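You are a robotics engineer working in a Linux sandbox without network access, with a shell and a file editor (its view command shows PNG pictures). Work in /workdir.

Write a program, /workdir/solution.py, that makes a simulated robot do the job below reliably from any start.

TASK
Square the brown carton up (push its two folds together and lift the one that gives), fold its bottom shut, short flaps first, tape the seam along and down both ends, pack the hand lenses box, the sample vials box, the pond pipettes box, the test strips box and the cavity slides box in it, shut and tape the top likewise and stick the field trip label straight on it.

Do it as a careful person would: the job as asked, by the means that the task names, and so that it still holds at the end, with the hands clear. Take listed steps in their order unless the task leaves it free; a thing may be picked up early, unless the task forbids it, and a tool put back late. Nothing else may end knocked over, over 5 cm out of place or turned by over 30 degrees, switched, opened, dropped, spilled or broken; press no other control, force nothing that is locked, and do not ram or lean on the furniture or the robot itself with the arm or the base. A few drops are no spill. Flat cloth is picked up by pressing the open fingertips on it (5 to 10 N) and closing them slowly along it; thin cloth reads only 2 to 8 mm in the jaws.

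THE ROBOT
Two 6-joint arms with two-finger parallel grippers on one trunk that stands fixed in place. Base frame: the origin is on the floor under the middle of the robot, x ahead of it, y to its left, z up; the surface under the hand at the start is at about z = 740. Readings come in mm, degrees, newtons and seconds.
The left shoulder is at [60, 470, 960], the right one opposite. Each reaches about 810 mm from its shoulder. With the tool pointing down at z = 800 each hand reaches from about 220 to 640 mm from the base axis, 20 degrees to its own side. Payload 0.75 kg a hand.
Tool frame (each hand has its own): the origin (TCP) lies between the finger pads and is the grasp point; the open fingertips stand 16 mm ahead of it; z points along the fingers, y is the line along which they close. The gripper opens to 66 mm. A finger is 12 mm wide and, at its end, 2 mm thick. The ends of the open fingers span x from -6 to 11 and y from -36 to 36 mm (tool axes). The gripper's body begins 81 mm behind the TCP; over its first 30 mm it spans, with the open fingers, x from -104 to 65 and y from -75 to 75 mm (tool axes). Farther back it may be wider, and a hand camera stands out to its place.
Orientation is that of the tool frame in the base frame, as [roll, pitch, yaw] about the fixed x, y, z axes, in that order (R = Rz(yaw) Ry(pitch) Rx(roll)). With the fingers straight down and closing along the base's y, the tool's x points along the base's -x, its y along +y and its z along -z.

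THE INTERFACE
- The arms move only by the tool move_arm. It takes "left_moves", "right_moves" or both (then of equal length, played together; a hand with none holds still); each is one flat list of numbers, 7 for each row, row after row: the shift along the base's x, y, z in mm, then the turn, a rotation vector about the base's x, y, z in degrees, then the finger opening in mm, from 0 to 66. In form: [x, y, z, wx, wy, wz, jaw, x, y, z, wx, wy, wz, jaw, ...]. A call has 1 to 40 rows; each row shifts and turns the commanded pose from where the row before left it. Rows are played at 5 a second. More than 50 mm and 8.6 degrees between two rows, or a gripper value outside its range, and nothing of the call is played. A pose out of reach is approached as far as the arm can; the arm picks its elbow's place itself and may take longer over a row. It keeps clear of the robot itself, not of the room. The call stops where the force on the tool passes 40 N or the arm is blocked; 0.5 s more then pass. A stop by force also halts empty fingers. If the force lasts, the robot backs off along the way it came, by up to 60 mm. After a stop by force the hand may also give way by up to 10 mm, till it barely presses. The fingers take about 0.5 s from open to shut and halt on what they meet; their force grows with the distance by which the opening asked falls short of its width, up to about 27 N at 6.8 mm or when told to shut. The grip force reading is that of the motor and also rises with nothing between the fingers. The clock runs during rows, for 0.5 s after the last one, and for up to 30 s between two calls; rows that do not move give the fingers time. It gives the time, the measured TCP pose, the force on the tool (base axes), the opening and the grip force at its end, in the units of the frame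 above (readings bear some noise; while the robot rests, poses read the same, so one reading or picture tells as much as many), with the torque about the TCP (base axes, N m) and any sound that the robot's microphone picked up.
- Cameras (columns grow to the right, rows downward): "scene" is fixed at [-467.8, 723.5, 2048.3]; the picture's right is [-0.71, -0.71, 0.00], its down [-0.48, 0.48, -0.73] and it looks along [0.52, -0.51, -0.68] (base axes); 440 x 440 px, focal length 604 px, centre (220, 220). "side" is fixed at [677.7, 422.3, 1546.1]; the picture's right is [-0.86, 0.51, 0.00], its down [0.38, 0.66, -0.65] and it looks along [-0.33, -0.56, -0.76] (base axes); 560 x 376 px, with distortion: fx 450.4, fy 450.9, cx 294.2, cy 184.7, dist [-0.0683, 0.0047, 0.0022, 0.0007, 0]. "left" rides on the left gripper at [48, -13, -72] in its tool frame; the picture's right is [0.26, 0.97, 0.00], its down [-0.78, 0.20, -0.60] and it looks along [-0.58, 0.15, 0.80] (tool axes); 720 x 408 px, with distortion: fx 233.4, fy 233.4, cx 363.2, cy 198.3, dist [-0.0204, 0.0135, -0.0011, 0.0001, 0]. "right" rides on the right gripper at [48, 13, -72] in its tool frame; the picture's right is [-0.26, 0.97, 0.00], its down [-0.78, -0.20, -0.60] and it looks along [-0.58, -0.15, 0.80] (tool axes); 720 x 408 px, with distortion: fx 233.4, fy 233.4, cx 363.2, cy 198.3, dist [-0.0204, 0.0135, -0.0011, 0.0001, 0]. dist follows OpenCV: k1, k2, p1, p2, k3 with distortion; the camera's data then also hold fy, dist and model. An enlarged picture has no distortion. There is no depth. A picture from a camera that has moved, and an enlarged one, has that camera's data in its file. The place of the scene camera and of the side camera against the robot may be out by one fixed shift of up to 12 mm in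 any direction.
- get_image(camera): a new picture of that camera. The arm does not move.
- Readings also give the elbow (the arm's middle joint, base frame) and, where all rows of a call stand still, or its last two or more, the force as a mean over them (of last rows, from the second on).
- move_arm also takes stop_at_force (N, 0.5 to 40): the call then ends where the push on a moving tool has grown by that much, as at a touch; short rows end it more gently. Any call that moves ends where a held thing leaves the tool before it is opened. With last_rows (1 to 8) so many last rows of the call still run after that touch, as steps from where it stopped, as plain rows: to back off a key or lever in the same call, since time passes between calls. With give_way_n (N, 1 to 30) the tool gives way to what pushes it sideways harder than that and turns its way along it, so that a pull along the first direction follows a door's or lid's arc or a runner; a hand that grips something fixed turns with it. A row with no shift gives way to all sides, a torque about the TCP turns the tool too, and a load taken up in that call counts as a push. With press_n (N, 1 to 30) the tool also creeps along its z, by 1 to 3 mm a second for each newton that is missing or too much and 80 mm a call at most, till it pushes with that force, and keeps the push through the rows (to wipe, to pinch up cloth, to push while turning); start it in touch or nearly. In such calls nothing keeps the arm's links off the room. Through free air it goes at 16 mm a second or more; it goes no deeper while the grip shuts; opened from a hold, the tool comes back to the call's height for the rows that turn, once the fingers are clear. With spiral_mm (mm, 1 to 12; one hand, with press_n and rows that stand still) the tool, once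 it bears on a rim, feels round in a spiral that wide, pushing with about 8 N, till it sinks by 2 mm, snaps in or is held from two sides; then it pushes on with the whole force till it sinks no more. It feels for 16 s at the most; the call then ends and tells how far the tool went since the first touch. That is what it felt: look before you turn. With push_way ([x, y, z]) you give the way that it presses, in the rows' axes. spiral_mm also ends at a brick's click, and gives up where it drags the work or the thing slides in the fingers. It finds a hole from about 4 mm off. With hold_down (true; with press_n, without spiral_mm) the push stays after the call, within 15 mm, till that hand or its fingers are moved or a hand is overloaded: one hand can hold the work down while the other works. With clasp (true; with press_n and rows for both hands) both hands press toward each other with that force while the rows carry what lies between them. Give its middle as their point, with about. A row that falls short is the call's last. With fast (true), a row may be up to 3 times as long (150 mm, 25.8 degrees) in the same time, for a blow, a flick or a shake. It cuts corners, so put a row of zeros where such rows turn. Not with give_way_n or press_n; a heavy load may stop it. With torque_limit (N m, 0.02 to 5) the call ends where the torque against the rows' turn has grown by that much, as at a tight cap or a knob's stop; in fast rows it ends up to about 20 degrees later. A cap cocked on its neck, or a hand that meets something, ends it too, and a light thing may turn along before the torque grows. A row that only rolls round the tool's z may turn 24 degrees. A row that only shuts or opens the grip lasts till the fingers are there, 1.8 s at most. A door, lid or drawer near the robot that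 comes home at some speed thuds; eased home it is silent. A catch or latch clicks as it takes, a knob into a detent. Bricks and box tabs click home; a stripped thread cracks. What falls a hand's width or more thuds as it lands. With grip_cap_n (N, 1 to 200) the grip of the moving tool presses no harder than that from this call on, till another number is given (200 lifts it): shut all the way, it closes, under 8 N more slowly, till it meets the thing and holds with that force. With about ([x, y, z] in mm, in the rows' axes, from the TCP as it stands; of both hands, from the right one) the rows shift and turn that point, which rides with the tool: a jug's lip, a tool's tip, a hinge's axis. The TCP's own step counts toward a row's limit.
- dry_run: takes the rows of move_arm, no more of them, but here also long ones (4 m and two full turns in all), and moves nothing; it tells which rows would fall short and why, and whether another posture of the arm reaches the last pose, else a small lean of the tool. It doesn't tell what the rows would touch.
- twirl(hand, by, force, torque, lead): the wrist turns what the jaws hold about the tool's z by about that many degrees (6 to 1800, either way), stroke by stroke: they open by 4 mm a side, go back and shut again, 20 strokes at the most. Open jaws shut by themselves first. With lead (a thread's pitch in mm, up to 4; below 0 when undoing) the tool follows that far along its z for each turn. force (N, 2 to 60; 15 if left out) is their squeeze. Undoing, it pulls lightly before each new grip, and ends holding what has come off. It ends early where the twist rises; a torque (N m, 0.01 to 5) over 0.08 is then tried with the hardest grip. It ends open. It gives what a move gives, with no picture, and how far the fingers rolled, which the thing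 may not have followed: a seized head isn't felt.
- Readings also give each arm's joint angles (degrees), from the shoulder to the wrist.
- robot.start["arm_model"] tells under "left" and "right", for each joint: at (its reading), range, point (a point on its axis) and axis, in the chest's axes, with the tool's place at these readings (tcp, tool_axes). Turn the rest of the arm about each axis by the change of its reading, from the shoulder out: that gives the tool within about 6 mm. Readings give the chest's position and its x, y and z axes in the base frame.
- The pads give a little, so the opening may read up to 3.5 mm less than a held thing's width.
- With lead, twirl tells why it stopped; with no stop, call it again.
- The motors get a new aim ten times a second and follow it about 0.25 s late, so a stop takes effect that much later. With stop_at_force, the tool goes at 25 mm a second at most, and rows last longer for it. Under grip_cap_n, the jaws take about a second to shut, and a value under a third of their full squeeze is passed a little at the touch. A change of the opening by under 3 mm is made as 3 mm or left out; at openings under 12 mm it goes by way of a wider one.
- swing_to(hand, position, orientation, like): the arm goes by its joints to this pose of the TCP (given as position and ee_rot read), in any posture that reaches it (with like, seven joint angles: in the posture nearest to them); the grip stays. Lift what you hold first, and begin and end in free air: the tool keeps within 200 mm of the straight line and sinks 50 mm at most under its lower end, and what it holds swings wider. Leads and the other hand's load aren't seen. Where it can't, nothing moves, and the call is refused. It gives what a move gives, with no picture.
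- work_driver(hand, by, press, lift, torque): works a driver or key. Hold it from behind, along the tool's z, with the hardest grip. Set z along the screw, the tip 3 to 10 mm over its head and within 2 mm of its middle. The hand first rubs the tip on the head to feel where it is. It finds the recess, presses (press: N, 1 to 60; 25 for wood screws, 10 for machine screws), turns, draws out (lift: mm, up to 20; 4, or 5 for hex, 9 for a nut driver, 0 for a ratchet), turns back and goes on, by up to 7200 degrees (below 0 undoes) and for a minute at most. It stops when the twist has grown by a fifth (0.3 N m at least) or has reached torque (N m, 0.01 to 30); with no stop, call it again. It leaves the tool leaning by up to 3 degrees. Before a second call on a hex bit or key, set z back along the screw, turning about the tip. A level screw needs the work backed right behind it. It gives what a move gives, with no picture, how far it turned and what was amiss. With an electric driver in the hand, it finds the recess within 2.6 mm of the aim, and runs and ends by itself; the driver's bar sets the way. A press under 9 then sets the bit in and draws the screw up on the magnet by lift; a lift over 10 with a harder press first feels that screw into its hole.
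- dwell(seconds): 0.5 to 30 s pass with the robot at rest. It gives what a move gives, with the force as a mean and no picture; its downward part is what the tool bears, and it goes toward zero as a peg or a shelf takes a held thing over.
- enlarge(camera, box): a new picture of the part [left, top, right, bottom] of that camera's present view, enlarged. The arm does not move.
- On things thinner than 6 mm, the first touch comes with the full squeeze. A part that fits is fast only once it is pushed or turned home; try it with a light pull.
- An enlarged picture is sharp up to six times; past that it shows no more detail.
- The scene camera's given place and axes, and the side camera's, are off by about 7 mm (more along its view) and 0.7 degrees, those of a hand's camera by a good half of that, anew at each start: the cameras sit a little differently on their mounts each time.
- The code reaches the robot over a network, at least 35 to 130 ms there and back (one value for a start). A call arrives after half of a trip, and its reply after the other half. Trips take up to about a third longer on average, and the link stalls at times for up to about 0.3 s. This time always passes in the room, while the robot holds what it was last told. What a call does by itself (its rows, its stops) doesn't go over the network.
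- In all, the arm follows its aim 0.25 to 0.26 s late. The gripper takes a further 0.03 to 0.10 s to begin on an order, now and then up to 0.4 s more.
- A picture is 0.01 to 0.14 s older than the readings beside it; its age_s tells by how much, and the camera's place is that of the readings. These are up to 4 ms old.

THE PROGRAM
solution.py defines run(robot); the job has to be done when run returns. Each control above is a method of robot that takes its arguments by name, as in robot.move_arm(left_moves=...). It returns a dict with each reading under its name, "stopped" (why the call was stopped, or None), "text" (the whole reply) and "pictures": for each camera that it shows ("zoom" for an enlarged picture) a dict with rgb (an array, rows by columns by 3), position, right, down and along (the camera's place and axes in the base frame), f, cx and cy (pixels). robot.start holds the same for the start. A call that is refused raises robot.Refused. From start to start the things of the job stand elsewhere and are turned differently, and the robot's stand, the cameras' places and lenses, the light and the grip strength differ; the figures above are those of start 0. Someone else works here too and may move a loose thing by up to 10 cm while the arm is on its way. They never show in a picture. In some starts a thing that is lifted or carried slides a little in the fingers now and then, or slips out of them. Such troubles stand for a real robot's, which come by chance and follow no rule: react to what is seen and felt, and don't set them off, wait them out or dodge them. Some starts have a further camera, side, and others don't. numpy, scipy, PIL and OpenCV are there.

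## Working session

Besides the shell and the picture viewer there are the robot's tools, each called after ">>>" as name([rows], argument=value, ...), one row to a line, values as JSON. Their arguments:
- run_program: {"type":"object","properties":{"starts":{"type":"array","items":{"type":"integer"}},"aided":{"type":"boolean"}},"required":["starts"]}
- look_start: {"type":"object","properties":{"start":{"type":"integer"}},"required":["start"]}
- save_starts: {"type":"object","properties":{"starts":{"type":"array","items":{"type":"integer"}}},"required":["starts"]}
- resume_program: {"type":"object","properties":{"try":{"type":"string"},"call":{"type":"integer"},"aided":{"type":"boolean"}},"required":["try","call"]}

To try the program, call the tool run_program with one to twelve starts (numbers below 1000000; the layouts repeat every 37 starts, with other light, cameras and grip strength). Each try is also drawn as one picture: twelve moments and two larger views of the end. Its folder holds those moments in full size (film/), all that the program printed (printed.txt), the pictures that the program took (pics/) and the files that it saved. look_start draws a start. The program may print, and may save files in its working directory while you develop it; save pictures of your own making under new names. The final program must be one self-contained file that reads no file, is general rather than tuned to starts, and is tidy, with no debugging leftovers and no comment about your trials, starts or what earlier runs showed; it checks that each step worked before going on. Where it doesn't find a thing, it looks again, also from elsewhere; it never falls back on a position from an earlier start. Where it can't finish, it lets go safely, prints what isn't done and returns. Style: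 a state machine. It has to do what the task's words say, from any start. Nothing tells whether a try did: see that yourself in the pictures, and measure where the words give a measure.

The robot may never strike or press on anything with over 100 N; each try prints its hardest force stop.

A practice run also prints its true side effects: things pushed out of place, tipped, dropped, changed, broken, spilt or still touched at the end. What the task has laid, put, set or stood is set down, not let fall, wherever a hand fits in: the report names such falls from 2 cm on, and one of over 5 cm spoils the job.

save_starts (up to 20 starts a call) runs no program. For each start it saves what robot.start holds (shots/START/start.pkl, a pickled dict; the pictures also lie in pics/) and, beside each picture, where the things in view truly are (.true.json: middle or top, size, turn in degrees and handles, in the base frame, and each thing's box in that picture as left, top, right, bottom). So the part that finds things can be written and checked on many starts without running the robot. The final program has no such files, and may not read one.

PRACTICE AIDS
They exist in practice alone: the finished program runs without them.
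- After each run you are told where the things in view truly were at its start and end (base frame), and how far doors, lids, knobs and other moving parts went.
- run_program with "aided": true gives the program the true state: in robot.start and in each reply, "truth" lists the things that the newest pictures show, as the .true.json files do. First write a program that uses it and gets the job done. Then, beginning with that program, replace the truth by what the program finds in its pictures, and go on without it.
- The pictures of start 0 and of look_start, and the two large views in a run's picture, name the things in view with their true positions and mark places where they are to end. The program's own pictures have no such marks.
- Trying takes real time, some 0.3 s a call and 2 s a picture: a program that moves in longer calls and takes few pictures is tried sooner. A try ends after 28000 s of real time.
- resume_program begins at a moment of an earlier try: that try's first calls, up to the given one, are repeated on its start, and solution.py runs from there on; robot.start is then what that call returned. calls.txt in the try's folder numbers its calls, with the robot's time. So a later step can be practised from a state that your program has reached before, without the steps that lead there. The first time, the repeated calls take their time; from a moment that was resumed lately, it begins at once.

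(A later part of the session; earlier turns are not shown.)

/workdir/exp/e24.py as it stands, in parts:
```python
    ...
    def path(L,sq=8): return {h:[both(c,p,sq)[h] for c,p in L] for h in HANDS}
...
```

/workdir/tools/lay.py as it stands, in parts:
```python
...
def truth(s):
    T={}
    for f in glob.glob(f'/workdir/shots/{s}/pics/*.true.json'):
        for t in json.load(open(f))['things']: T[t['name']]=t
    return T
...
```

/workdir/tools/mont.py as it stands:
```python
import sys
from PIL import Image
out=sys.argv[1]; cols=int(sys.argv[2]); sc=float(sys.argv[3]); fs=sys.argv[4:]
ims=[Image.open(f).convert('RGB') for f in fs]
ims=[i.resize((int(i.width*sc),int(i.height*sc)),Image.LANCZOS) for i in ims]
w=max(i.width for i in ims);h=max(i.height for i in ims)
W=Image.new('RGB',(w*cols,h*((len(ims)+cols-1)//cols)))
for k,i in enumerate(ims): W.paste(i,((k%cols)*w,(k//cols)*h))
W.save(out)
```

```bash
cd /workdir; cat src/dev.py src/dev2.py; cat tools/mk.sh tools/last.sh tools/ends.sh tools/fake.py tools/lay.py; ls runs | tail -20; df -h . | tail -1
```

```text
import os,pickle,time,json,sys
np.set_printoptions(precision=1,suppress=True,linewidth=220)
LOG=open('log.txt','w',buffering=1)
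def log(*a,**k): print(*a,file=LOG,**k)
def things(r):
    t=r['truth']
    if isinstance(t,dict): t=t['things']
    return {x['name'].replace('brown carton ',''):x for x in t}
class DevRig(Rig):
    quiet=False
    def __init__(s,robot):
        robot.start.setdefault('pictures',{}); super().__init__(robot); s.sizes.update(left=(720,408),right=(720,408),scene=(440,440),side=(560,376)); s.n=0; s.truth=things(robot.start) if robot.start.get('truth') else {}
        s.cams={c:View(p) for c,p in robot.start.get('pictures',{}).items() if c in('scene','side')}; s.jlog=[]
    def call(s,name,**k):
        s.n+=1; r=super().call(name,**k); s.reply=r
        if r.get('truth'): s.truth.update(things(r)); s.fresh=things(r)
        if name in('move_arm','swing_to'):
            hs=[h for h in HANDS if h+'_moves' in k or k.get('hand')==h]
            extra=[f'{a}={v}' for a,v in r.items() if not a.startswith(('left_','right_','chest','text','time_s','pictures','stopped','truth')) and 'joints allow' not in a and 'stops so far' not in a]
            for h in hs: s.jlog.append((h,s.arms[h].sent.copy(),s.arms[h].read_joints.copy(),s.arms[h].force.copy(),np.array(r[h+'_torque']))); pickle.dump(s.jlog,open('jlog.pkl','wb'))
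            if not s.quiet or r['stopped'] or extra: log(s.n,'t%.0f'%r['time_s'],*[f"{h[0]} p{a.pose[:3,3]} e{a.pose[:3,3]-a.goal[:3,3]} F{a.force.round()} w{a.width}" for h in hs for a in [s.arms[h]]],r['stopped'] or '',*extra)
            if r['stopped'] and 'stop_at_force' not in k and not DEV.get('goon'): raise Trouble('dev: stopped')
        return r
    def look(s,hand,box=None):
        v=super().look(hand,box); v.n=s.n; v.truth=dict(getattr(s,'fresh',{})); v.cam=hand
        d=dict(v.__dict__); pickle.dump(d,open(f'pics/v{s.n:04d}.pkl','wb')); os.makedirs('show',exist_ok=True); cv2.imwrite(f'show/{s.n:04d}_{hand}.png',v.rgb[...,::-1]); return v
    def zoom(s,cam,P,size):
        c=s.cams[cam]; u,v=c.project(P); h=size/2*c.f/np.linalg.norm(np.array(P)-c.eye)
        return s.look(cam,[max(0,u-h),max(0,v-h),min(c.width,u+h),min(c.height,v+h)])
    def view(s,P,size=450,cams=('scene','side')):
        T={}
        for c in cams:
            if c in s.cams: s.zoom(c,P,size); T.update(getattr(s,'fresh',{}))
        s.state(T)
    def state(s,t):
        ab=lambda k:''.join(w[0].upper() if w!='bottom' else 'b' for w in k.split()[:2]).replace('T','t').replace('W','w')
        log('   TRUTH',{k:(t[k]['centre'],t[k].get('yaw'),t[k].get('tilt')) for k in ('brown carton','red tape gun') if k in t},' '.join(f"{ab(k)}={v['now']:.0f}" for k,v in sorted(t.items()) if 'now' in v))
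    def save(s,/,**extra):
        pickle.dump(dict(arms={h:dict(a.__dict__) for h,a in s.arms.items()},n=s.n,cams={c:dict(v.__dict__) for c,v in s.cams.items()},truth=s.truth,extra=extra),open(f'state_{s.n}.pkl','wb')); log('SAVED',s.n)
    def load(s,run,n):
        d=pickle.load(open(f'/workdir/runs/{run}/state_{n}.pkl','rb')); s.n=d['n']; s.truth=d['truth']
        for h in HANDS:
            s.arms[h].__dict__.update(d['arms'][h])
            if 'told' not in d['arms'][h]: s.arms[h].told=forward(h,s.arms[h].sent)[0]
        s.cams={c:asview(v) for c,v in d['cams'].items()}
        return d['extra']
def asview(d):
    v=View.__new__(View); v.__dict__.update(d); return v
def up(h,T): return postures(h,T)[0]


def closeup(g,h,P,size):
    v=g.look(h); u,w=v.project(P); r=max(size/2*v.f/np.linalg.norm(np.array(P)-v.eye),20)
    return g.look(h,[max(0,u-r*1.5),max(0,w-r),min(v.width,u+r*1.5),min(v.height,w+r)])
def camat(h,eye,yaw,dip,roll=0):
    T=aimed((0,0,0),yaw,dip,roll); return shifted(T,np.array(eye)-T[:3,:3]@vec(48,13*SIDE[h],-72))
def held(R,point,at): return pose(R,np.asarray(at,float)-R@np.asarray(point,float))
SURVEY={'right':[[-18,-9,112,-1,82,-8],[1,2,95,-4,85,-59],[35,-1,111,-37,36,-90],[50,10,95,-45,80,-45],[44,-21,140,-5,26,8],[37,-15,110,-2,81,27],[47,26,63,3,100,18],[47,29,64,0,87,107],[33,14,97,37,71,70],[10,7,101,50,81,85]],
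'left':[[61,41,41,0,86,1],[47,35,52,4,96,57],[50,-2,98,-3,80,41],[70,5,105,-45,70,-8],[54,6,102,-19,44,-85],[19,2,96,-9,79,-110],[29,3,90,-3,91,-31],[21,10,98,51,100,2],[41,10,99,23,67,-32],[35,28,64,30,100,-11]]}
def sweep2(g,ends):
    starts={h:g.arms[h].goal_joints for h in ends}; n=1
    for h,q in ends.items():
        P=[forward(h,p)[0] for p in np.linspace(starts[h],q,13)]
        n=max(n,12*(np.array([gap(a,b) for a,b in zip(P,P[1:])])/(38,6.5)).max(),np.abs(q-starts[h]).max()/9)
    g.drive({h:list(np.linspace(starts[h],q,int(np.ceil(n))+1)[1:]) for h,q in ends.items()},1)
class TrueEyes:
    def __init__(s,rig): s.rig=rig
    def calibrate(s):
        g=s.rig; views=[]
        if 'loaded' in DEV: return
        for k in range(10):
            sweep2(g,{h:vec(*SURVEY[h][k]) for h in HANDS}); views+=[g.look(h) for h in HANDS]
        r=calibrate(g,views); log('cal',len(r),np.median(r),(r<1).mean()); os.system('rm -rf show')
    def see(s,P,size=500,show=True):
        g=s.rig; T={}
        for c in g.cams:
            if show and (c=='side' or 'side' not in g.cams): g.zoom(c,P,size)
            else: g.call('enlarge',camera=c,box=[0,0,g.cams[c].width,g.cams[c].height])
            T.update(g.fresh)
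        return T
    def everything(s):
        s.see(vec(400,-100,750),900); T=s.rig.truth; P=lambda t:pose(rot(Z,t['yaw']),t['centre'])
        return s.carton(Carton('lying',350,-200,-90,2)),{k:P(T[k+' box']) for k in BOXES},P(T['red tape gun']),P(T['field trip label'])
    def carton(s,guess):
        T=s.see(guess.pose[:3,3]); s.rig.state(T)
        from scipy.optimize import least_squares
        fl={e:[T.get(f'{k} {e} flap',{}).get('now',a) for k,a in zip(SIDES,guess.flaps[e])] for e in ('bottom','top')}
        op=[T[k+' wall']['now'] if k!='back' else 180-T[k+' wall']['now'] for k in SIDES[1:] if k+' wall' in T]
        c=guess.but(opening=np.mean(op) if op else guess.opening,**fl)
        def miss(p):
            r=[]
            for k,(W,lo,hi) in c.but(x=p[0],y=p[1],yaw=p[2]).panels().items():
                n='brown carton' if k=='front' else k+' wall' if isinstance(k,str) else f'{k[0]} {k[1]} flap'
                if n in T: r.append(apply(W,(np.array(lo)+hi)/2)-T[n]['centre'])
            return np.ravel(r)
        f=least_squares(miss,[c.x,c.y,c.yaw]); c=c.but(x=f.x[0],y=f.x[1],yaw=f.x[2])
        log('   CARTON',c.stance,f.x,'open %.1f'%c.opening,'res',np.abs(f.fun.reshape(-1,3)).max(0),'dz %.1f'%-f.fun[2::3].mean())
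        if np.abs(f.fun).max()>25: raise Trouble('dev: carton not as expected')
        return c
    def box(s,name,guess,hand):
        g=s.rig; g.look(hand); t=g.fresh.get(name+' box')
        if not t: log('box unseen',name); return guess
        if np.linalg.norm(guess[:3,3]-t['centre'])>8: log('   box',name,t['centre'],t['yaw'],t.get('tilt'),'was',guess[:3,3])
        return pose(rot(Z,yaw_of(guess)+wrap(t['yaw']-yaw_of(guess),180)),t['centre'])
    def gun_in_hand(s,B=None):
        g=s.rig
        for c in g.cams:
            g.call('enlarge',camera=c,box=[0,0,g.cams[c].width,g.cams[c].height])
            if 'red tape gun' in g.fresh: break
        else: log('gun unseen'); return gun_in_hand(9)
        t=g.fresh['red tape gun']; I=inverse(g.right.pose); c=apply(I,t['centre']); h=apply(I,t['handles'][0]); d=c-h
        sw=np.degrees(np.arctan2(d[0],d[2])); p=np.degrees(np.arcsin(d[1]/np.linalg.norm(d)))-10.4
        H=pose(gun_in_hand(sw,p)[:3,:3],c); r=apply(g.right.pose@H,GUN_ROLLER)
        log('   gun pivot',apply(H,GUN_GRIP+(0,0,-12)),'swing %.1f pitch %.1f w %.1f'%(sw,p,g.right.width),'roller',r if B is None else apply(inverse(B),r),'carton',g.fresh.get('brown carton',{}).get('centre'))
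        return H@pose(None,GUN_GRIP)@pose(rot(Z,-p))@pose(None,-GUN_GRIP)
DEV={}
def peek(job,size=450):
    if DEV.get('peek',1): job.rig.state(job.eyes.see(job.carton.pose[:3,3]+30*Z,size))
def inspect(job):
    g=job.rig; B=job.carton.rim
    job.begin('right',[B@placed(aimed(180,42),(48,13,-72),(270,0,40))],OPEN)
    v=g.look('right'); u,w=v.project(apply(B,(109,0,-15))); log(u,w)
    if v.sees(vec(u,w)): g.look('right',[u-130,w-90,u+130,w+90])
class Stop(BaseException): pass
def mark(job,state):
    log('==',state,job.rig.n,'t%.0f'%getattr(job.rig,'reply',{}).get('time_s',0))
    if job.rig.n!=DEV.get('loaded'): job.rig.save(state=state,job={k:v for k,v in job.__dict__.items() if k not in('rig','eyes','carton')},carton=job.carton and dict(job.carton.__dict__))
    if state==DEV.get('stop') and job.rig.n!=DEV.get('loaded') or not hasattr(job,state): raise Stop
def start(robot,run=None,n=None,state=None,quiet=True,eyes=None,**dev):
    DEV.update(dev); g=DevRig(robot); g.quiet=quiet; job=Job(g,(eyes or TrueEyes)(g))
    if run:
        e=g.load(run,n); DEV['loaded']=n; job.__dict__.update(e.get('job',{})); state=state or e.get('state')
        if e.get('carton'): job.carton=Carton.__new__(Carton); job.carton.__dict__.update(e['carton'])
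    return job,state or 'survey'
def play(job,state):
    try: job.run(state)
    except Stop: pass
    except Trouble as t: log('TROUBLE',t); peek(job)
#!/bin/bash
# build dev solution.py: mk.sh 'python args for start()'  or  mk.sh exp/X.py
cd /workdir; cat src/head.py src/kin.py src/rig.py src/view.py src/room.py src/model.py src/moves.py src/dev.py src/job.py src/dev2.py > solution.py
if [ -f "$1" ]; then cat "$1" >> solution.py; else printf 'def run(robot):\n    play(*start(robot,%s))\n' "$1" >> solution.py; fi
python3 -c "import ast;ast.parse(open('solution.py').read())"
#!/bin/bash
# show log + montage of the latest run: last.sh cols scale [pattern]
cd /workdir; d=${RUN:+runs/$RUN}; d=${d:-$(ls -d runs/* | sort -V | tail -1)}; echo $d; cat $d/log.txt | sed 's/np.float64//g; s/gun pivot \[[^]]*\]//; s/brown carton/C/g; s/red tape gun/G/' | grep -v ^SAVED | cut -c1-260; grep -A40 Traceback $d/printed.txt | tail -5
python3 tools/mont.py tmp/a.png ${1:-4} ${2:-0.7} $(ls $d/show/*.png | grep -E "${3:-.}")
#!/bin/bash
# last lines of the logs of the latest N runs: ends.sh N lines [grep pattern]
cd /workdir; for d in $(ls -d runs/* | sort -V | tail -$1); do echo "#### $d"; grep -v ^SAVED $d/log.txt | grep -E "${3:-.}" | sed 's/np.float64//g; s/gun pivot \[[^]]*\]//; s/brown carton/C/g; s/red tape gun/G/' | tail -${2:-6} | cut -c1-230; grep -A40 Traceback $d/printed.txt | tail -4; done
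# offline dry run of the job with perfect tracking: fake.py START [state]
import sys,os,pickle,json,glob
sys.path.insert(0,'/workdir/tools'); from lay import truth
os.chdir('/tmp')
for _f in ['head','kin','rig','view','room','model','moves','dev','job','dev2']: exec(compile(open(f'/workdir/src/{_f}.py').read(),f'/workdir/src/{_f}.py','exec'))
log=print; GIVE=GIVE*0; FRICTION=FRICTION*0
class Fake:
    def __init__(s):
        s.q={h:PARKED[h].copy() for h in HANDS}; s.T={h:forward(h,s.q[h])[0] for h in HANDS}; s.jaw={h:66 for h in HANDS}; s.t=0; s.start=s.reply(); s.reset()
    def reset(s): s.m={h:(99,999) for h in HANDS}
    def reply(s):
        r={'stopped':None,'time_s':s.t,'pictures':{}}
        for h in HANDS:
            q=s.q[h]+sag(h,s.q[h]); T=forward(h,q)[0]
            r.update({h+'_ee_rot':Rotation.from_matrix(T[:3,:3]).as_euler('xyz',degrees=True),h+'_position':T[:3,3],h+'_joint angles':np.insert(q,2,0),h+'_force':np.zeros(3),h+'_grip_width':max(s.jaw[h],getattr(s,'w',21.6)),h+'_gripper_force':0})
        return r
    def move_arm(s,**k):
        for h in HANDS:
            R=np.reshape(k.get(h+'_moves',[]),(-1,7))
            for r in R:
                assert np.linalg.norm(r[:3])<=50 and np.linalg.norm(r[3:6])<=8.6,r
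                s.T[h]=pose(from_rotvec(r[3:6])@s.T[h][:3,:3],s.T[h][:3,3]+r[:3]); s.q[h]=nearest_posture(h,s.T[h],s.q[h]); s.jaw[h]=r[6]
                s.m[h]=np.minimum(s.m[h],(joint_margin(s.q[h]),clearance(apply(s.T[h],HAND_SKIN),JOB.things('carton'))))
        s.t+=.2*max(len(k.get(h+'_moves',[]))/7 for h in HANDS)+.6
        return s.reply()
class FakeEyes:
    def calibrate(s): pass
    def everything(s):
        T=truth(START); P=lambda t:pose(rot(Z,t['yaw']),t['centre']); c=T['brown carton']; p=apply(P(c),(70,0,0))
        return Carton('lying',*p[:2],c['yaw'],2),{k:P(T[k+' box']) for k in BOXES if k+' box' in T},pose(rot(Z,10),(439,-519 if START==8 else -580,769)),P(T['field trip label'])
    def carton(s,g): return g
    def box(s,name,g,hand): ROB.w=BOXES[name][1]; return g
    def gun_in_hand(s,*a): return gun_in_hand(9)
    def __getattr__(s,n): return lambda g=None,*a,**k:g
def peek(*a): pass
inspect=peek
def mark(job,state):
    print('   ',{h:np.round(m) for h,m in ROB.m.items()},'t%.0f'%ROB.t); ROB.reset(); print('==',state)
    ROB.w=21.6
    if not hasattr(job,state): raise Stop
if __name__=='__main__':
    START=int(sys.argv[1]); ROB=Fake(); JOB=Job(Rig(ROB),FakeEyes()); DEV['fake']=1
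    try: JOB.run()
    except Stop: pass
import json,pickle,glob,numpy as np,cv2
def truth(s):
    T={}
    for f in glob.glob(f'/workdir/shots/{s}/pics/*.true.json'):
        for t in json.load(open(f))['things']: T[t['name']]=t
    return T
def ortho(p,z=740,x0=100,x1=900,y0=-850,y1=500,s=2.5):
    ys,xs=np.meshgrid(np.arange(y1,y0,-s),np.arange(x1,x0,-s))
    d=np.stack([xs,ys,np.full_like(xs,z)],-1)-p['position']
    a=d@p['along'];u=d@p['right']/a;v=d@p['down']/a
    if p.get('dist') is not None:
        k=p['dist'];r=u*u+v*v;g=1+k[0]*r+k[1]*r*r;u,v=u*g,v*g
    return cv2.remap(p['rgb'],(p['cx']+p['f']*u).astype('f'),(p['cy']+p['f']*v).astype('f'),cv2.INTER_LINEAR)
if __name__=='__main__':
    import sys
    ims=[]
    for s in map(int,sys.argv[1:]):
        st=pickle.load(open(f'/workdir/shots/{s}/start.pkl','rb'))
        a=ortho(st['pictures']['scene'],s=3.5);b=ortho(st['pictures']['side'],s=3.5)
        im=np.maximum(a,b)
        for x in range(200,900,100): cv2.line(im,(0,int((900-x)/3.5)),(6,int((900-x)/3.5)),(255,0,0))
        for y in range(-800,500,100): cv2.line(im,(int((500-y)/3.5),0),(int((500-y)/3.5),14 if y==0 else 6),(255,0,0))
        cv2.putText(im,str(s),(10,30),0,.8,(255,0,0),2);ims.append(im)
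    while len(ims)%4: ims.append(ims[0]*0)
    cv2.imwrite('/workdir/tmp/a.png',np.vstack([np.hstack(ims[i:i+4]) for i in range(0,len(ims),4)])[...,::-1])
067_start8
068_start8
069_start8
070_start8
071_start8
072_start8
073_start8
074_start8
075_start8
076_start8
077_start8
078_start8
079_start8
080_start8
081_start8
082_start18
082_start21
082_start24
082_start8
083_start8
/dev/vda        252G  2.6G   79G   4% /
```

View /workdir/start0/pics/000_side.png

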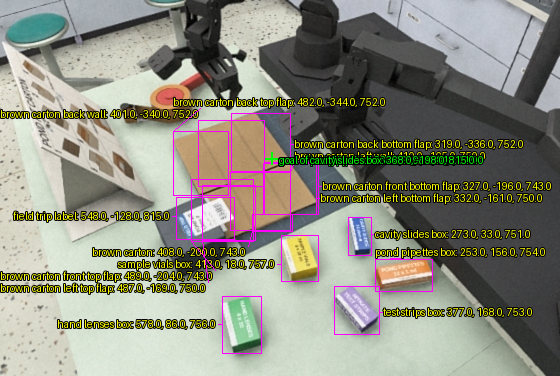

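```bash
cd /workdir; RUN=082_start8 tools/last.sh 4 0.6 | tail -40; ls runs/082_start8/show; cat exp/f14.py
```

```text
== survey 0 t0
cal 2127 0.18309377267110682 0.9167842031029619
   TRUTH {'C': ([390.0, -133.0, 743.0], -90.0, 0), 'G': ([439.0, -519.0, 769.0], 10.0, 0)} Bb=0 Bt=0 Bw=178
   CARTON lying [ 390. -203.  -90.] open 2.0 res [0.5 0.1 0.1] dz 0.1
== clear_site 36 t0
   put hand lenses [-2.7  0.9 -2.9]
   put sample vials [-1.1  1.4 -3.4]
== drag_carton 62 t102
   TRUTH {'C': ([354.0, -125.0, 743.0], -90.0, 0)} Bb=0 Bt=0 Bw=178 Fb=0 Ft=0 Lb=0 Lt=0 Lw=2
   CARTON lying [ 353.9 -194.5  -90.4] open 2.0 res [1.1 0.5 0.6] dz 0.2
== open_carton 68 t0
level {'left': (0.9316483343402524), 'right': (0.8368201865509945)}
span 349.763305583121 349.63876340643316
span 346.9643712407387
span 337.34127452963764
   TRUTH {'C': ([357.0, -126.0, 744.0], -91.0, 0)} Bb=0 Bt=0 Bw=148 Fb=0 Lb=0 Lt=0 Lw=32 Rb=-0 Rt=-0
   TRUTH {'C': ([355.0, -131.0, 744.0], -93.0, 1)} Bb=0 Bt=0 Bw=92 Fb=0 Lb=0 Lt=0 Lw=88 Rb=-0 Rw=88
   TRUTH {'C': ([354.0, -133.0, 743.0], -92.0, 0)} Bb=0 Bt=0 Bw=45 Lb=0 Lw=135 Rb=-0 Rt=-0 Rw=135
   TRUTH {'C': ([352.0, -120.0, 743.0], -92.0, 0)} Bb=0 Bt=0 Bw=103 Fb=0 Lb=0 Lt=0 Lw=77 Rb=-0 Rt=-0 Rw=77
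   CARTON lying [ 351.6 -135.4  -92.4] open 77.3 res [1.5 0.5 0.4] dz 0.2
== stand_bottom_up 92 t0
   TRUTH {'C': ([253.0, -160.0, 863.0], -90.0, 89)} Bb=0 Bw=90 Lb=0 Lt=0 Lw=90 Rb=-0 Rt=-0 Rw=90
   TRUTH {'C': ([251.0, -160.0, 858.0], -90.0, 90)} Bb=0 Bw=90 Lb=0 Lt=0 Lw=90 Rb=-0 Rt=-0 Rw=90
   CARTON bottom up [ 323.3 -160.1  -90.3] open 89.7 res [0.3 0.5 1. ] dz -0.4
== brace_carton 104 t0
   TRUTH {'C': ([257.0, -159.0, 858.0], -87.0, 89)} Bb=0 Bw=98 Fb=-7 Ft=2 Lb=52 Lt=0 Lw=82 Rb=-0
   TRUTH {'C': ([248.0, -154.0, 858.0], -89.0, 90)} Bb=0 Bt=1 Bw=97 Fb=-1 Lb=24 Lt=0 Lw=83 Rb=-0
   CARTON bottom up [ 319.5 -161.   -89.1] open 83.2 res [0.5 0.5 1. ] dz -0.4
== fold_short_flaps 115 t0
   TRUTH {'C': ([247.0, -156.0, 858.0], -88.0, 90)} Bb=0 Bw=93 Fb=-1 Lb=63 Lt=0 Lw=87 Rb=39 Rw=87
   TRUTH {'C': ([246.0, -156.0, 858.0], -88.0, 90)} Bb=0 Bt=0 Bw=93 Fb=-1 Lb=105 Lt=0 Lw=87 Rb=100 Rw=87
tip [  1.   21.7 -24.8]
   TRUTH {'C': ([246.0, -149.0, 858.0], -88.0, 90)} Bb=-0 Bt=0 Bw=92 Fb=-1 Lb=104 Lt=0 Lw=88 Rb=112 Rw=88
   TRUTH {'C': ([246.0, -149.0, 858.0], -88.0, 90)} Bb=-1 Bt=0 Bw=93 Fb=-1 Ft=1 Lb=89 Lw=87 Rb=112 Rw=87
   CARTON bottom up [ 318.1 -149.5  -88. ] open 87.4 res [0.6 0.9 1. ] dz -0.5
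== fold_long_flaps 132 t0
   TRUTH {'C': ([265.0, -147.0, 858.0], -91.0, 90)} Bb=12 Bt=11 Bw=90 Fb=35 Ft=-5 Lb=86 Lw=90 Rb=113 Rw=90
143 t231 r p[ 373.9 -263.2  950.7] e[ 30.5 -13.4  36. ] F[-1.  2.  2.] w15.1 stopped in row 13 (right hand): the arm was blocked; the commanded pose is now the measured one
TROUBLE dev: stopped
   TRUTH {'C': ([270.0, -140.0, 861.0], -106.0, 87)} Bb=11 Bw=90 Fb=11 Ft=6 Lb=75 Lw=90 Rb=75 Rw=90
0034_side.png
0036_side.png
0038_left.png
0051_left.png
0068_side.png
0081_side.png
0085_side.png
0089_side.png
0092_side.png
0099_side.png
0104_side.png
0110_side.png
0115_side.png
0123_side.png
0126_side.png
0129_side.png
0132_side.png
0137_side.png
0145_side.png
def run(robot):
    job,_=start(robot,'057_start8',37,quiet=False,goon=1); g=job.rig; a=g.left
    def ok(T):
        U=shifted(T,vec(100,0,120)); r=[]
        for A,B in ((a.told,U),(U,T)): r+=[*(B-A)[:3,3],*rotvec(B[:3,:3]@A[:3,:3].T),66.]
        t=robot.dry_run(left_moves=[float(x) for x in r])['text']
        if ok.n<2: log(t[:400]); ok.n+=1
        return 'body' not in t
    ok.n=0
    for y,z,dip,yaw in ((100,760,90,0),(300,760,90,0),(-30,760,90,0),(100,820,90,0),(100,880,90,0),(50,800,20,-90),(50,860,20,-90)):
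        out=[]
        for roll in (0,45,90,180,270):
            lo,hi=90,340
            for k in range(6):
                m=(lo+hi)/2
                if ok(pose(aimed(yaw,dip,roll),(m,y,z))): hi=m
                else: lo=m
            T=pose(aimed(yaw,dip,roll),(hi,y,z)); P=apply(T,hand_skin(66)); out.append((roll,round(hi),round(clearance(P,FIXTURES[1:]))))
        log(y,z,dip,out)
```

```bash
cd /workdir; python3 tools/mont.py tmp/a.png 3 1.0 runs/082_start8/show/{0115,0123,0126,0129,0132,0137}_side.png
```

```text
(no output)
```

View /workdir/tmp/a.png

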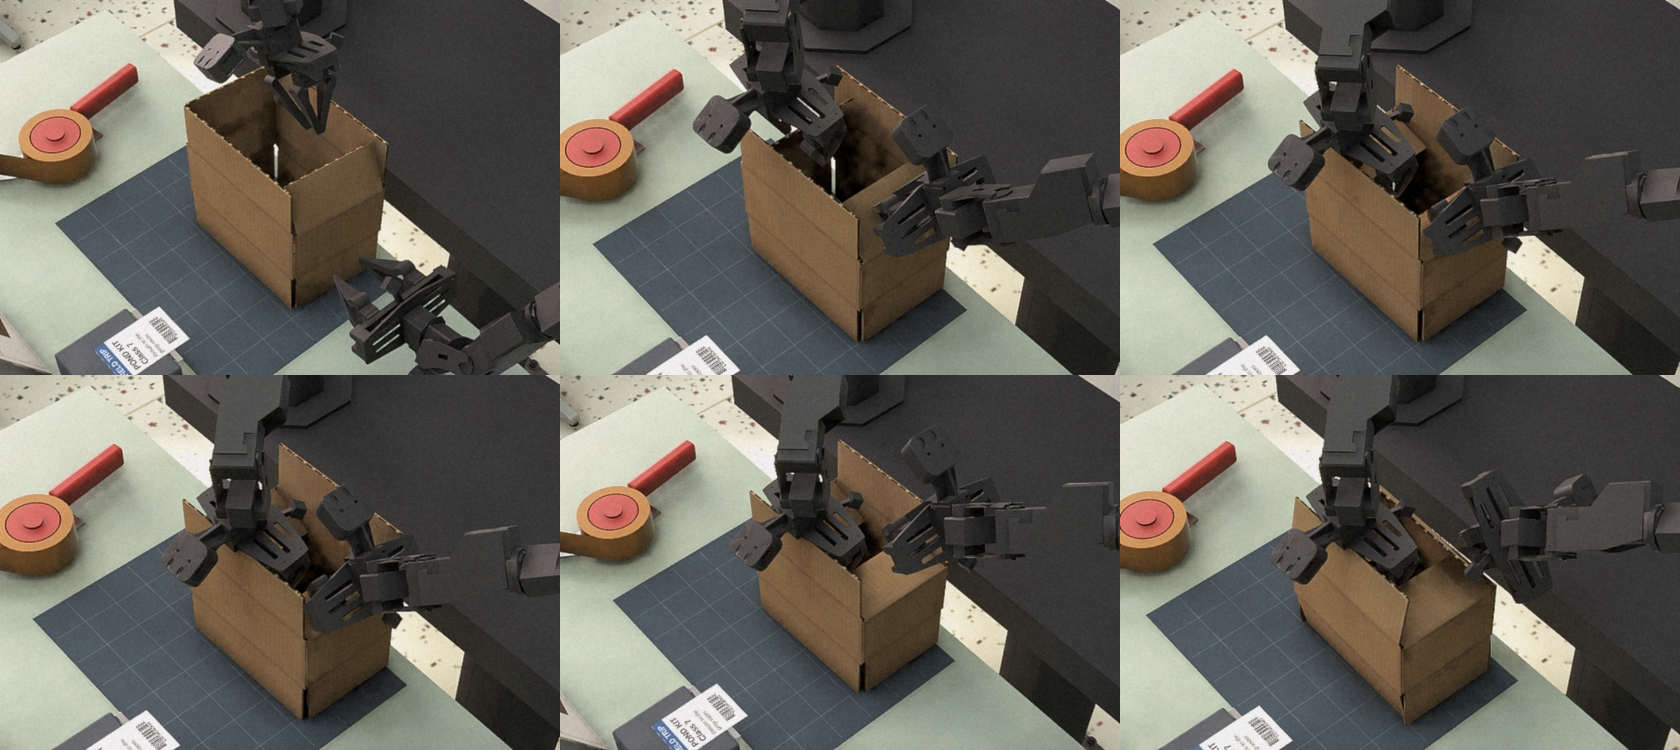

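```bash
cd /workdir; RUN=082_start18 tools/last.sh 4 0.6 | sed -n '/== fetch_gun/,/== turn/p'; ls runs/082_start18/show | tr '\n' ' '
```

```text
== fetch_gun 158 t0
    swing 5.2 pitch 0.4 w 21.8 roller [ 542.6 -550.1  858.4] carton None
    swing 5.1 pitch -0.1 w 21.8 roller [ 560.6 -543.5  873.4] carton None
    swing 8.5 pitch 0.2 w 21.8 roller [ 567.  -539.7  879.7] carton [251.0, -143.0, 858.0]
    swing 12.3 pitch -0.4 w 21.8 roller [ 573.5 -536.2  884.5] carton [251.0, -143.0, 858.0]
== tape_seam 171 t275
    swing 13.0 pitch -0.1 w 21.8 roller [-142.5    1.3  -19.6] carton [252.0, -143.0, 858.0]
(-129.0, -46, 83)    swing 13.0 pitch -0.3 w 21.8 roller [-129.2    2.   -45.3] carton [252.0, -143.0, 858.0]
177 t287 r p[ 314.1  -22.7 1095.4] e[-5.4  7.2 -4.9] F[ -7. -13. -15.] w22.7  heard=rip
(-121.0, -46, 83, 6)    swing 13.3 pitch 6.5 w 22.7 roller [-122.3    3.3  -44.7] carton [250.0, -141.0, 858.0]
179 t289 r p[ 310.8  -41.1 1133.3] e[-7.8  9.7 -8.7] F[11. 26.  7.] w22.7  heard=rip
(-121.0, -4, 78, 6)    swing 13.2 pitch 6.4 w 22.7 roller [-122.5    0.8   -6.6] carton [250.0, -141.0, 858.0]
low 3.216678909139006
181 t294 r p[ 310.   -90.6 1152.1] e[ 0.8  0.  -0.8] F[ 8. 11.  8.] w21.8  heard=rip, rip
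(-86, 14.0, 75, 6, 85)    swing 12.8 pitch 1.7 w 21.8 roller [-90.1   1.8  13.4] carton [250.0, -141.0, 858.0]
   TRUTH {'C': ([250.0, -141.0, 858.0], -92.0, 90), 'G': ([325.0, -49.0, 1068.0], 89.0, 90)} Bb=90 Bw=93 Fb=90 Lb=90 Lw=87 Rb=90 Rw=87
186 t307 r p[ 300.7 -456.6 1005.5] e[-0.7  0.2 -1.9] F[-3.  6. -1.] w22.4  heard=rip, rip, rip, rip
(90, 14.0, 14, 6, 90)    swing 13.0 pitch 4.2 w 22.4 roller [90.  -2.6 12.4] carton [255.0, -141.0, 858.0]
(126, -10, 12)    swing 12.1 pitch -0.3 w 21.8 roller [124.8   1.5  -7.8] carton [255.0, -141.0, 858.0]
190 t312 r p[ 295.4 -490.9  970.2] e[ 0.4 -4.4 -3.5] F[ 1. -5.  1.] w21.8  heard=rip
(121.0, -13, 12, 4.5, 180)    swing 11.2 pitch -1.7 w 21.8 roller [116.2   6.4   1.2] carton [257.0, -141.0, 858.0]
192 t314 r p[ 297.5 -471.9  990.3] e[ 1.5 -9.5  5. ] F[  1. -18.   6.] w22.7  heard=rip
(121.0, -50, 25, 4.5, 180)    swing 10.1 pitch 6.6 w 22.7 roller [104.4  20.1   8.2] carton [265.0, -141.0, 858.0]
(123.0, -54, 62, 4.5, 180)    swing -3.8 pitch 4.8 w 22.7 roller [81.8 71.1  9.5] carton [291.0, -134.0, 856.0]
196 t322 r p[ 297.7 -377.2 1153.4] e[ 1.  -1.3 -6.5] F[ -6.  -1. -12.] w21.8  heard=snap
(181.0, 20, 70)    swing -3.9 pitch -1.7 w 21.8 roller [192.3  63.4  34.7] carton [278.0, -139.0, 858.0]
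   TRUTH {'C': ([272.0, -141.0, 858.0], -78.0, 90), 'G': ([336.0, -336.0, 1085.0], 47.0, 75)} Bb=90 Bw=93 Fb=90 Ft=1 Lb=90 Lw=87 Rb=90
== put_gun_back 200 t0
    swing 5.5 pitch -0.2 w 21.8 roller [ 596.6 -523.9  824.4] carton [272.0, -141.0, 858.0]
== turn_upright 205 t335
0034_side.png 0036_side.png 0038_left.png 0050_left.png 0067_side.png 0073_side.png 0086_side.png 0090_side.png 0094_side.png 0097_side.png 0104_side.png 0109_side.png 0115_side.png 0120_side.png 0128_side.png 0131_side.png 0134_side.png 0137_side.png 0142_side.png 0150_side.png 0158_side.png 0184_side.png 0200_side.png 0209_side.png 0217_side.png 0222_side.png 0227_side.png 0231_side.png 0236_side.png 0240_side.png 0242_left.png 0256_right.png 0269_side.png 0271_left.png 0284_right.png 0297_side.png 0299_side.png 
```

```bash
cd /workdir; RUN=082_start21 tools/last.sh 4 0.7 side | tail -22; RUN=082_start24 tools/last.sh 4 0.7 | tail -12; python3 - <<'E'
import sys; sys.path.insert(0,'tools')
from lay import truth
import numpy as np
for s in range(37):
    T=truth(s); c=T['brown carton']; l=T.get('field trip label',{}); g=T.get('red tape gun',{})
    print(s,c['centre'][:2],c['yaw'],'L',l.get('centre',[0,0])[:2],l.get('yaw'),'G',g.get('centre',[0,0])[:2],g.get('yaw'),*[[int(v) for v in T[k]['centre'][:2]] for k in T if k.endswith(' box') and not k.startswith('goal')])
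E
```

```text
runs/082_start21
== survey 0 t0
cal 3366 0.17788329819081122 0.9379084967320261
   TRUTH {'C': ([363.0, -167.0, 743.0], -118.0, 0), 'G': ([425.0, -522.0, 769.0], 15.0, 0)} Bb=0 Bt=0 Bw=178 Rb=-0 Rt=-0 Rw=2
   CARTON lying [ 330.5 -228.8 -117.8] open 2.0 res [0.9 1.  0.6] dz 0.3
== clear_site 36 t0
   put hand lenses [-1.3 -0.2 -2.4]
   put test strips [-1.5  0.2 -2.9]
   put cavity slides [-0.3  0.7 -2.8]
== drag_carton 75 t122
   TRUTH {'C': ([365.0, -129.0, 743.0], -105.0, 0)} Bb=0 Bt=0 Bw=178 Fb=0 Ft=0 Lw=2 Rt=-0 Rw=2
   CARTON lying [ 346.6 -196.1 -105.3] open 2.0 res [0.4 0.5 0.6] dz 0.2
   TRUTH {'C': ([360.0, -125.0, 743.0], -101.0, 0)} Bb=0 Bt=0 Bw=178 Ft=0 Lw=2 Rb=-0 Rt=-0 Rw=2
   CARTON lying [ 346.9 -194.1 -100.8] open 2.0 res [1.1 0.4 0.6] dz 0.3
   TRUTH {'C': ([357.0, -125.0, 743.0], -99.0, 0)} Bb=0 Bt=0 Bw=178 Ft=0 Lw=2 Rb=-0 Rt=-0 Rw=2
   CARTON lying [ 346.8 -193.8  -98.8] open 2.0 res [1.1 0.5 0.6] dz 0.3
   TRUTH {'C': ([358.0, -124.0, 743.0], -99.0, 0)} Bb=0 Bt=0 Bw=178 Fb=0 Ft=0 Lw=2 Rt=-0 Rw=2
   CARTON lying [ 347.1 -193.6  -98.7] open 2.0 res [1.1 0.6 0.6] dz 0.2
TROUBLE the flat carton does not follow the hand
   TRUTH {'C': ([358.0, -124.0, 743.0], -99.0, 0)} Bb=0 Bt=0 Bw=178 Fb=0 Ft=0 Lw=2 Rt=-0 Rw=2
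runs/082_start24
== survey 0 t0
cal 2815 0.22702481381002848 0.9364120781527531
   TRUTH {'C': ([365.0, -126.0, 743.0], -98.0, 0), 'G': ([378.0, -518.0, 769.0], 15.0, 0)} Bb=0 Bt=0 Bw=178
   CARTON lying [ 354.7 -195.7  -98.5] open 2.0 res [1.  0.5 0.1] dz 0.1
== clear_site 36 t0
   put hand lenses [-0.7  0.8 -3. ]
   put sample vials [-1.1  1.2 -3.4]
64 t106 l p[230.4 114.4 794.4] e[ 1.  -0.   3.3] F[ 2. -0.  5.] w66.0  left hand out of reach, approached as far as the arm can=row 2 (row 2: the arm would meet the robot's body; short by 3.0 mm and 0.0 degrees)
65 t107 l p[230.2 114.4 794. ] e[ 0.8  0.  24.9] F[ 2. -2.  5.] w65.7  left hand out of reach, approached as far as the arm can=row 1 (row 1: the arm would meet the robot's body; short by 14.0 mm and 1.0 degrees)
TROUBLE the test strips box is not in the jaws
   TRUTH {'C': ([365.0, -126.0, 743.0], -98.0, 0), 'G': ([378.0, -518.0, 769.0], 15.0, 0)} Bb=0 Bw=178 Fb=0 Ft=0 Lb=0 Lt=0 Lw=2
0 [408.0, -200.0] -93.0 L [548.0, -128.0] -90.0 G [0, 0] None [578, 86] [413, 18] [253, 156] [377, 168] [273, 33]
1 [360.0, -58.0] -65.0 L [651.0, 80.0] -100.0 G [0, 0] None [466, 359] [312, 255] [403, 153] [482, 235] [661, 203]
2 [264.0, -189.0] -91.0 L [581.0, -153.0] -95.0 G [435.0, -603.0] 5.0 [535, -9] [540, 93] [365, 237] [292, 42] [390, 66]
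3 [352.0, -262.0] -100.0 L [635.0, -134.0] -106.0 G [0, 0] None [301, 65] [374, -25] [400, 89] [520, 184] [500, 88]
4 [386.0, -146.0] -72.0 L [596.0, -66.0] -79.0 G [0, 0] None [314, 55] [539, 153] [361, 176] [380, 287] [492, 39]
5 [284.0, -173.0] -95.0 L [511.0, -57.0] -87.0 G [0, 0] None [285, 153] [513, 109] [389, 139] [267, 290] [290, 66]
6 [358.0, -195.0] -96.0 L [598.0, -88.0] -112.0 G [0, 0] None [368, 31] [491, 51] [417, 201] [288, 131] [293, 253]
7 [408.0, -100.0] -104.0 L [632.0, 59.0] -104.0 G [0, 0] None [546, 43] [409, 133] [219, 67] [285, 196] [420, 255]
8 [390.0, -133.0] -90.0 L [598.0, -108.0] -90.0 G [0, 0] None [283, 62] [438, 75] [421, 240] [286, 250] [590, 115]
9 [371.0, -153.0] -73.0 L [548.0, -73.0] -93.0 G [0, 0] None [351, 74] [476, 155] [451, 321] [287, 205] [600, 100]
10 [386.0, -222.0] -90.0 L [594.0, -43.0] -94.0 G [0, 0] None [260, 22] [495, 161] [245, 262] [484, 49] [401, 137]
11 [405.0, -237.0] -108.0 L [679.0, -133.0] -61.0 G [0, 0] None [427, 16] [528, 55] [455, 187] [348, -28] [264, 0]
12 [397.0, -173.0] -74.0 L [650.0, -77.0] -91.0 G [0, 0] None [373, 65] [575, 70] [431, 216] [524, 245] [332, 171]
13 [389.0, -190.0] -106.0 L [600.0, -123.0] -90.0 G [0, 0] None [329, 5] [505, 170] [325, 234] [246, 144] [538, 14]
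14 [336.0, -183.0] -87.0 L [647.0, -103.0] -77.0 G [0, 0] None [561, 188] [441, 94] [420, 205] [276, 224] [327, 83]Traceback (most recent call last):
  File "<stdin>", line 5, in <module>
KeyError: 'brown carton'
```

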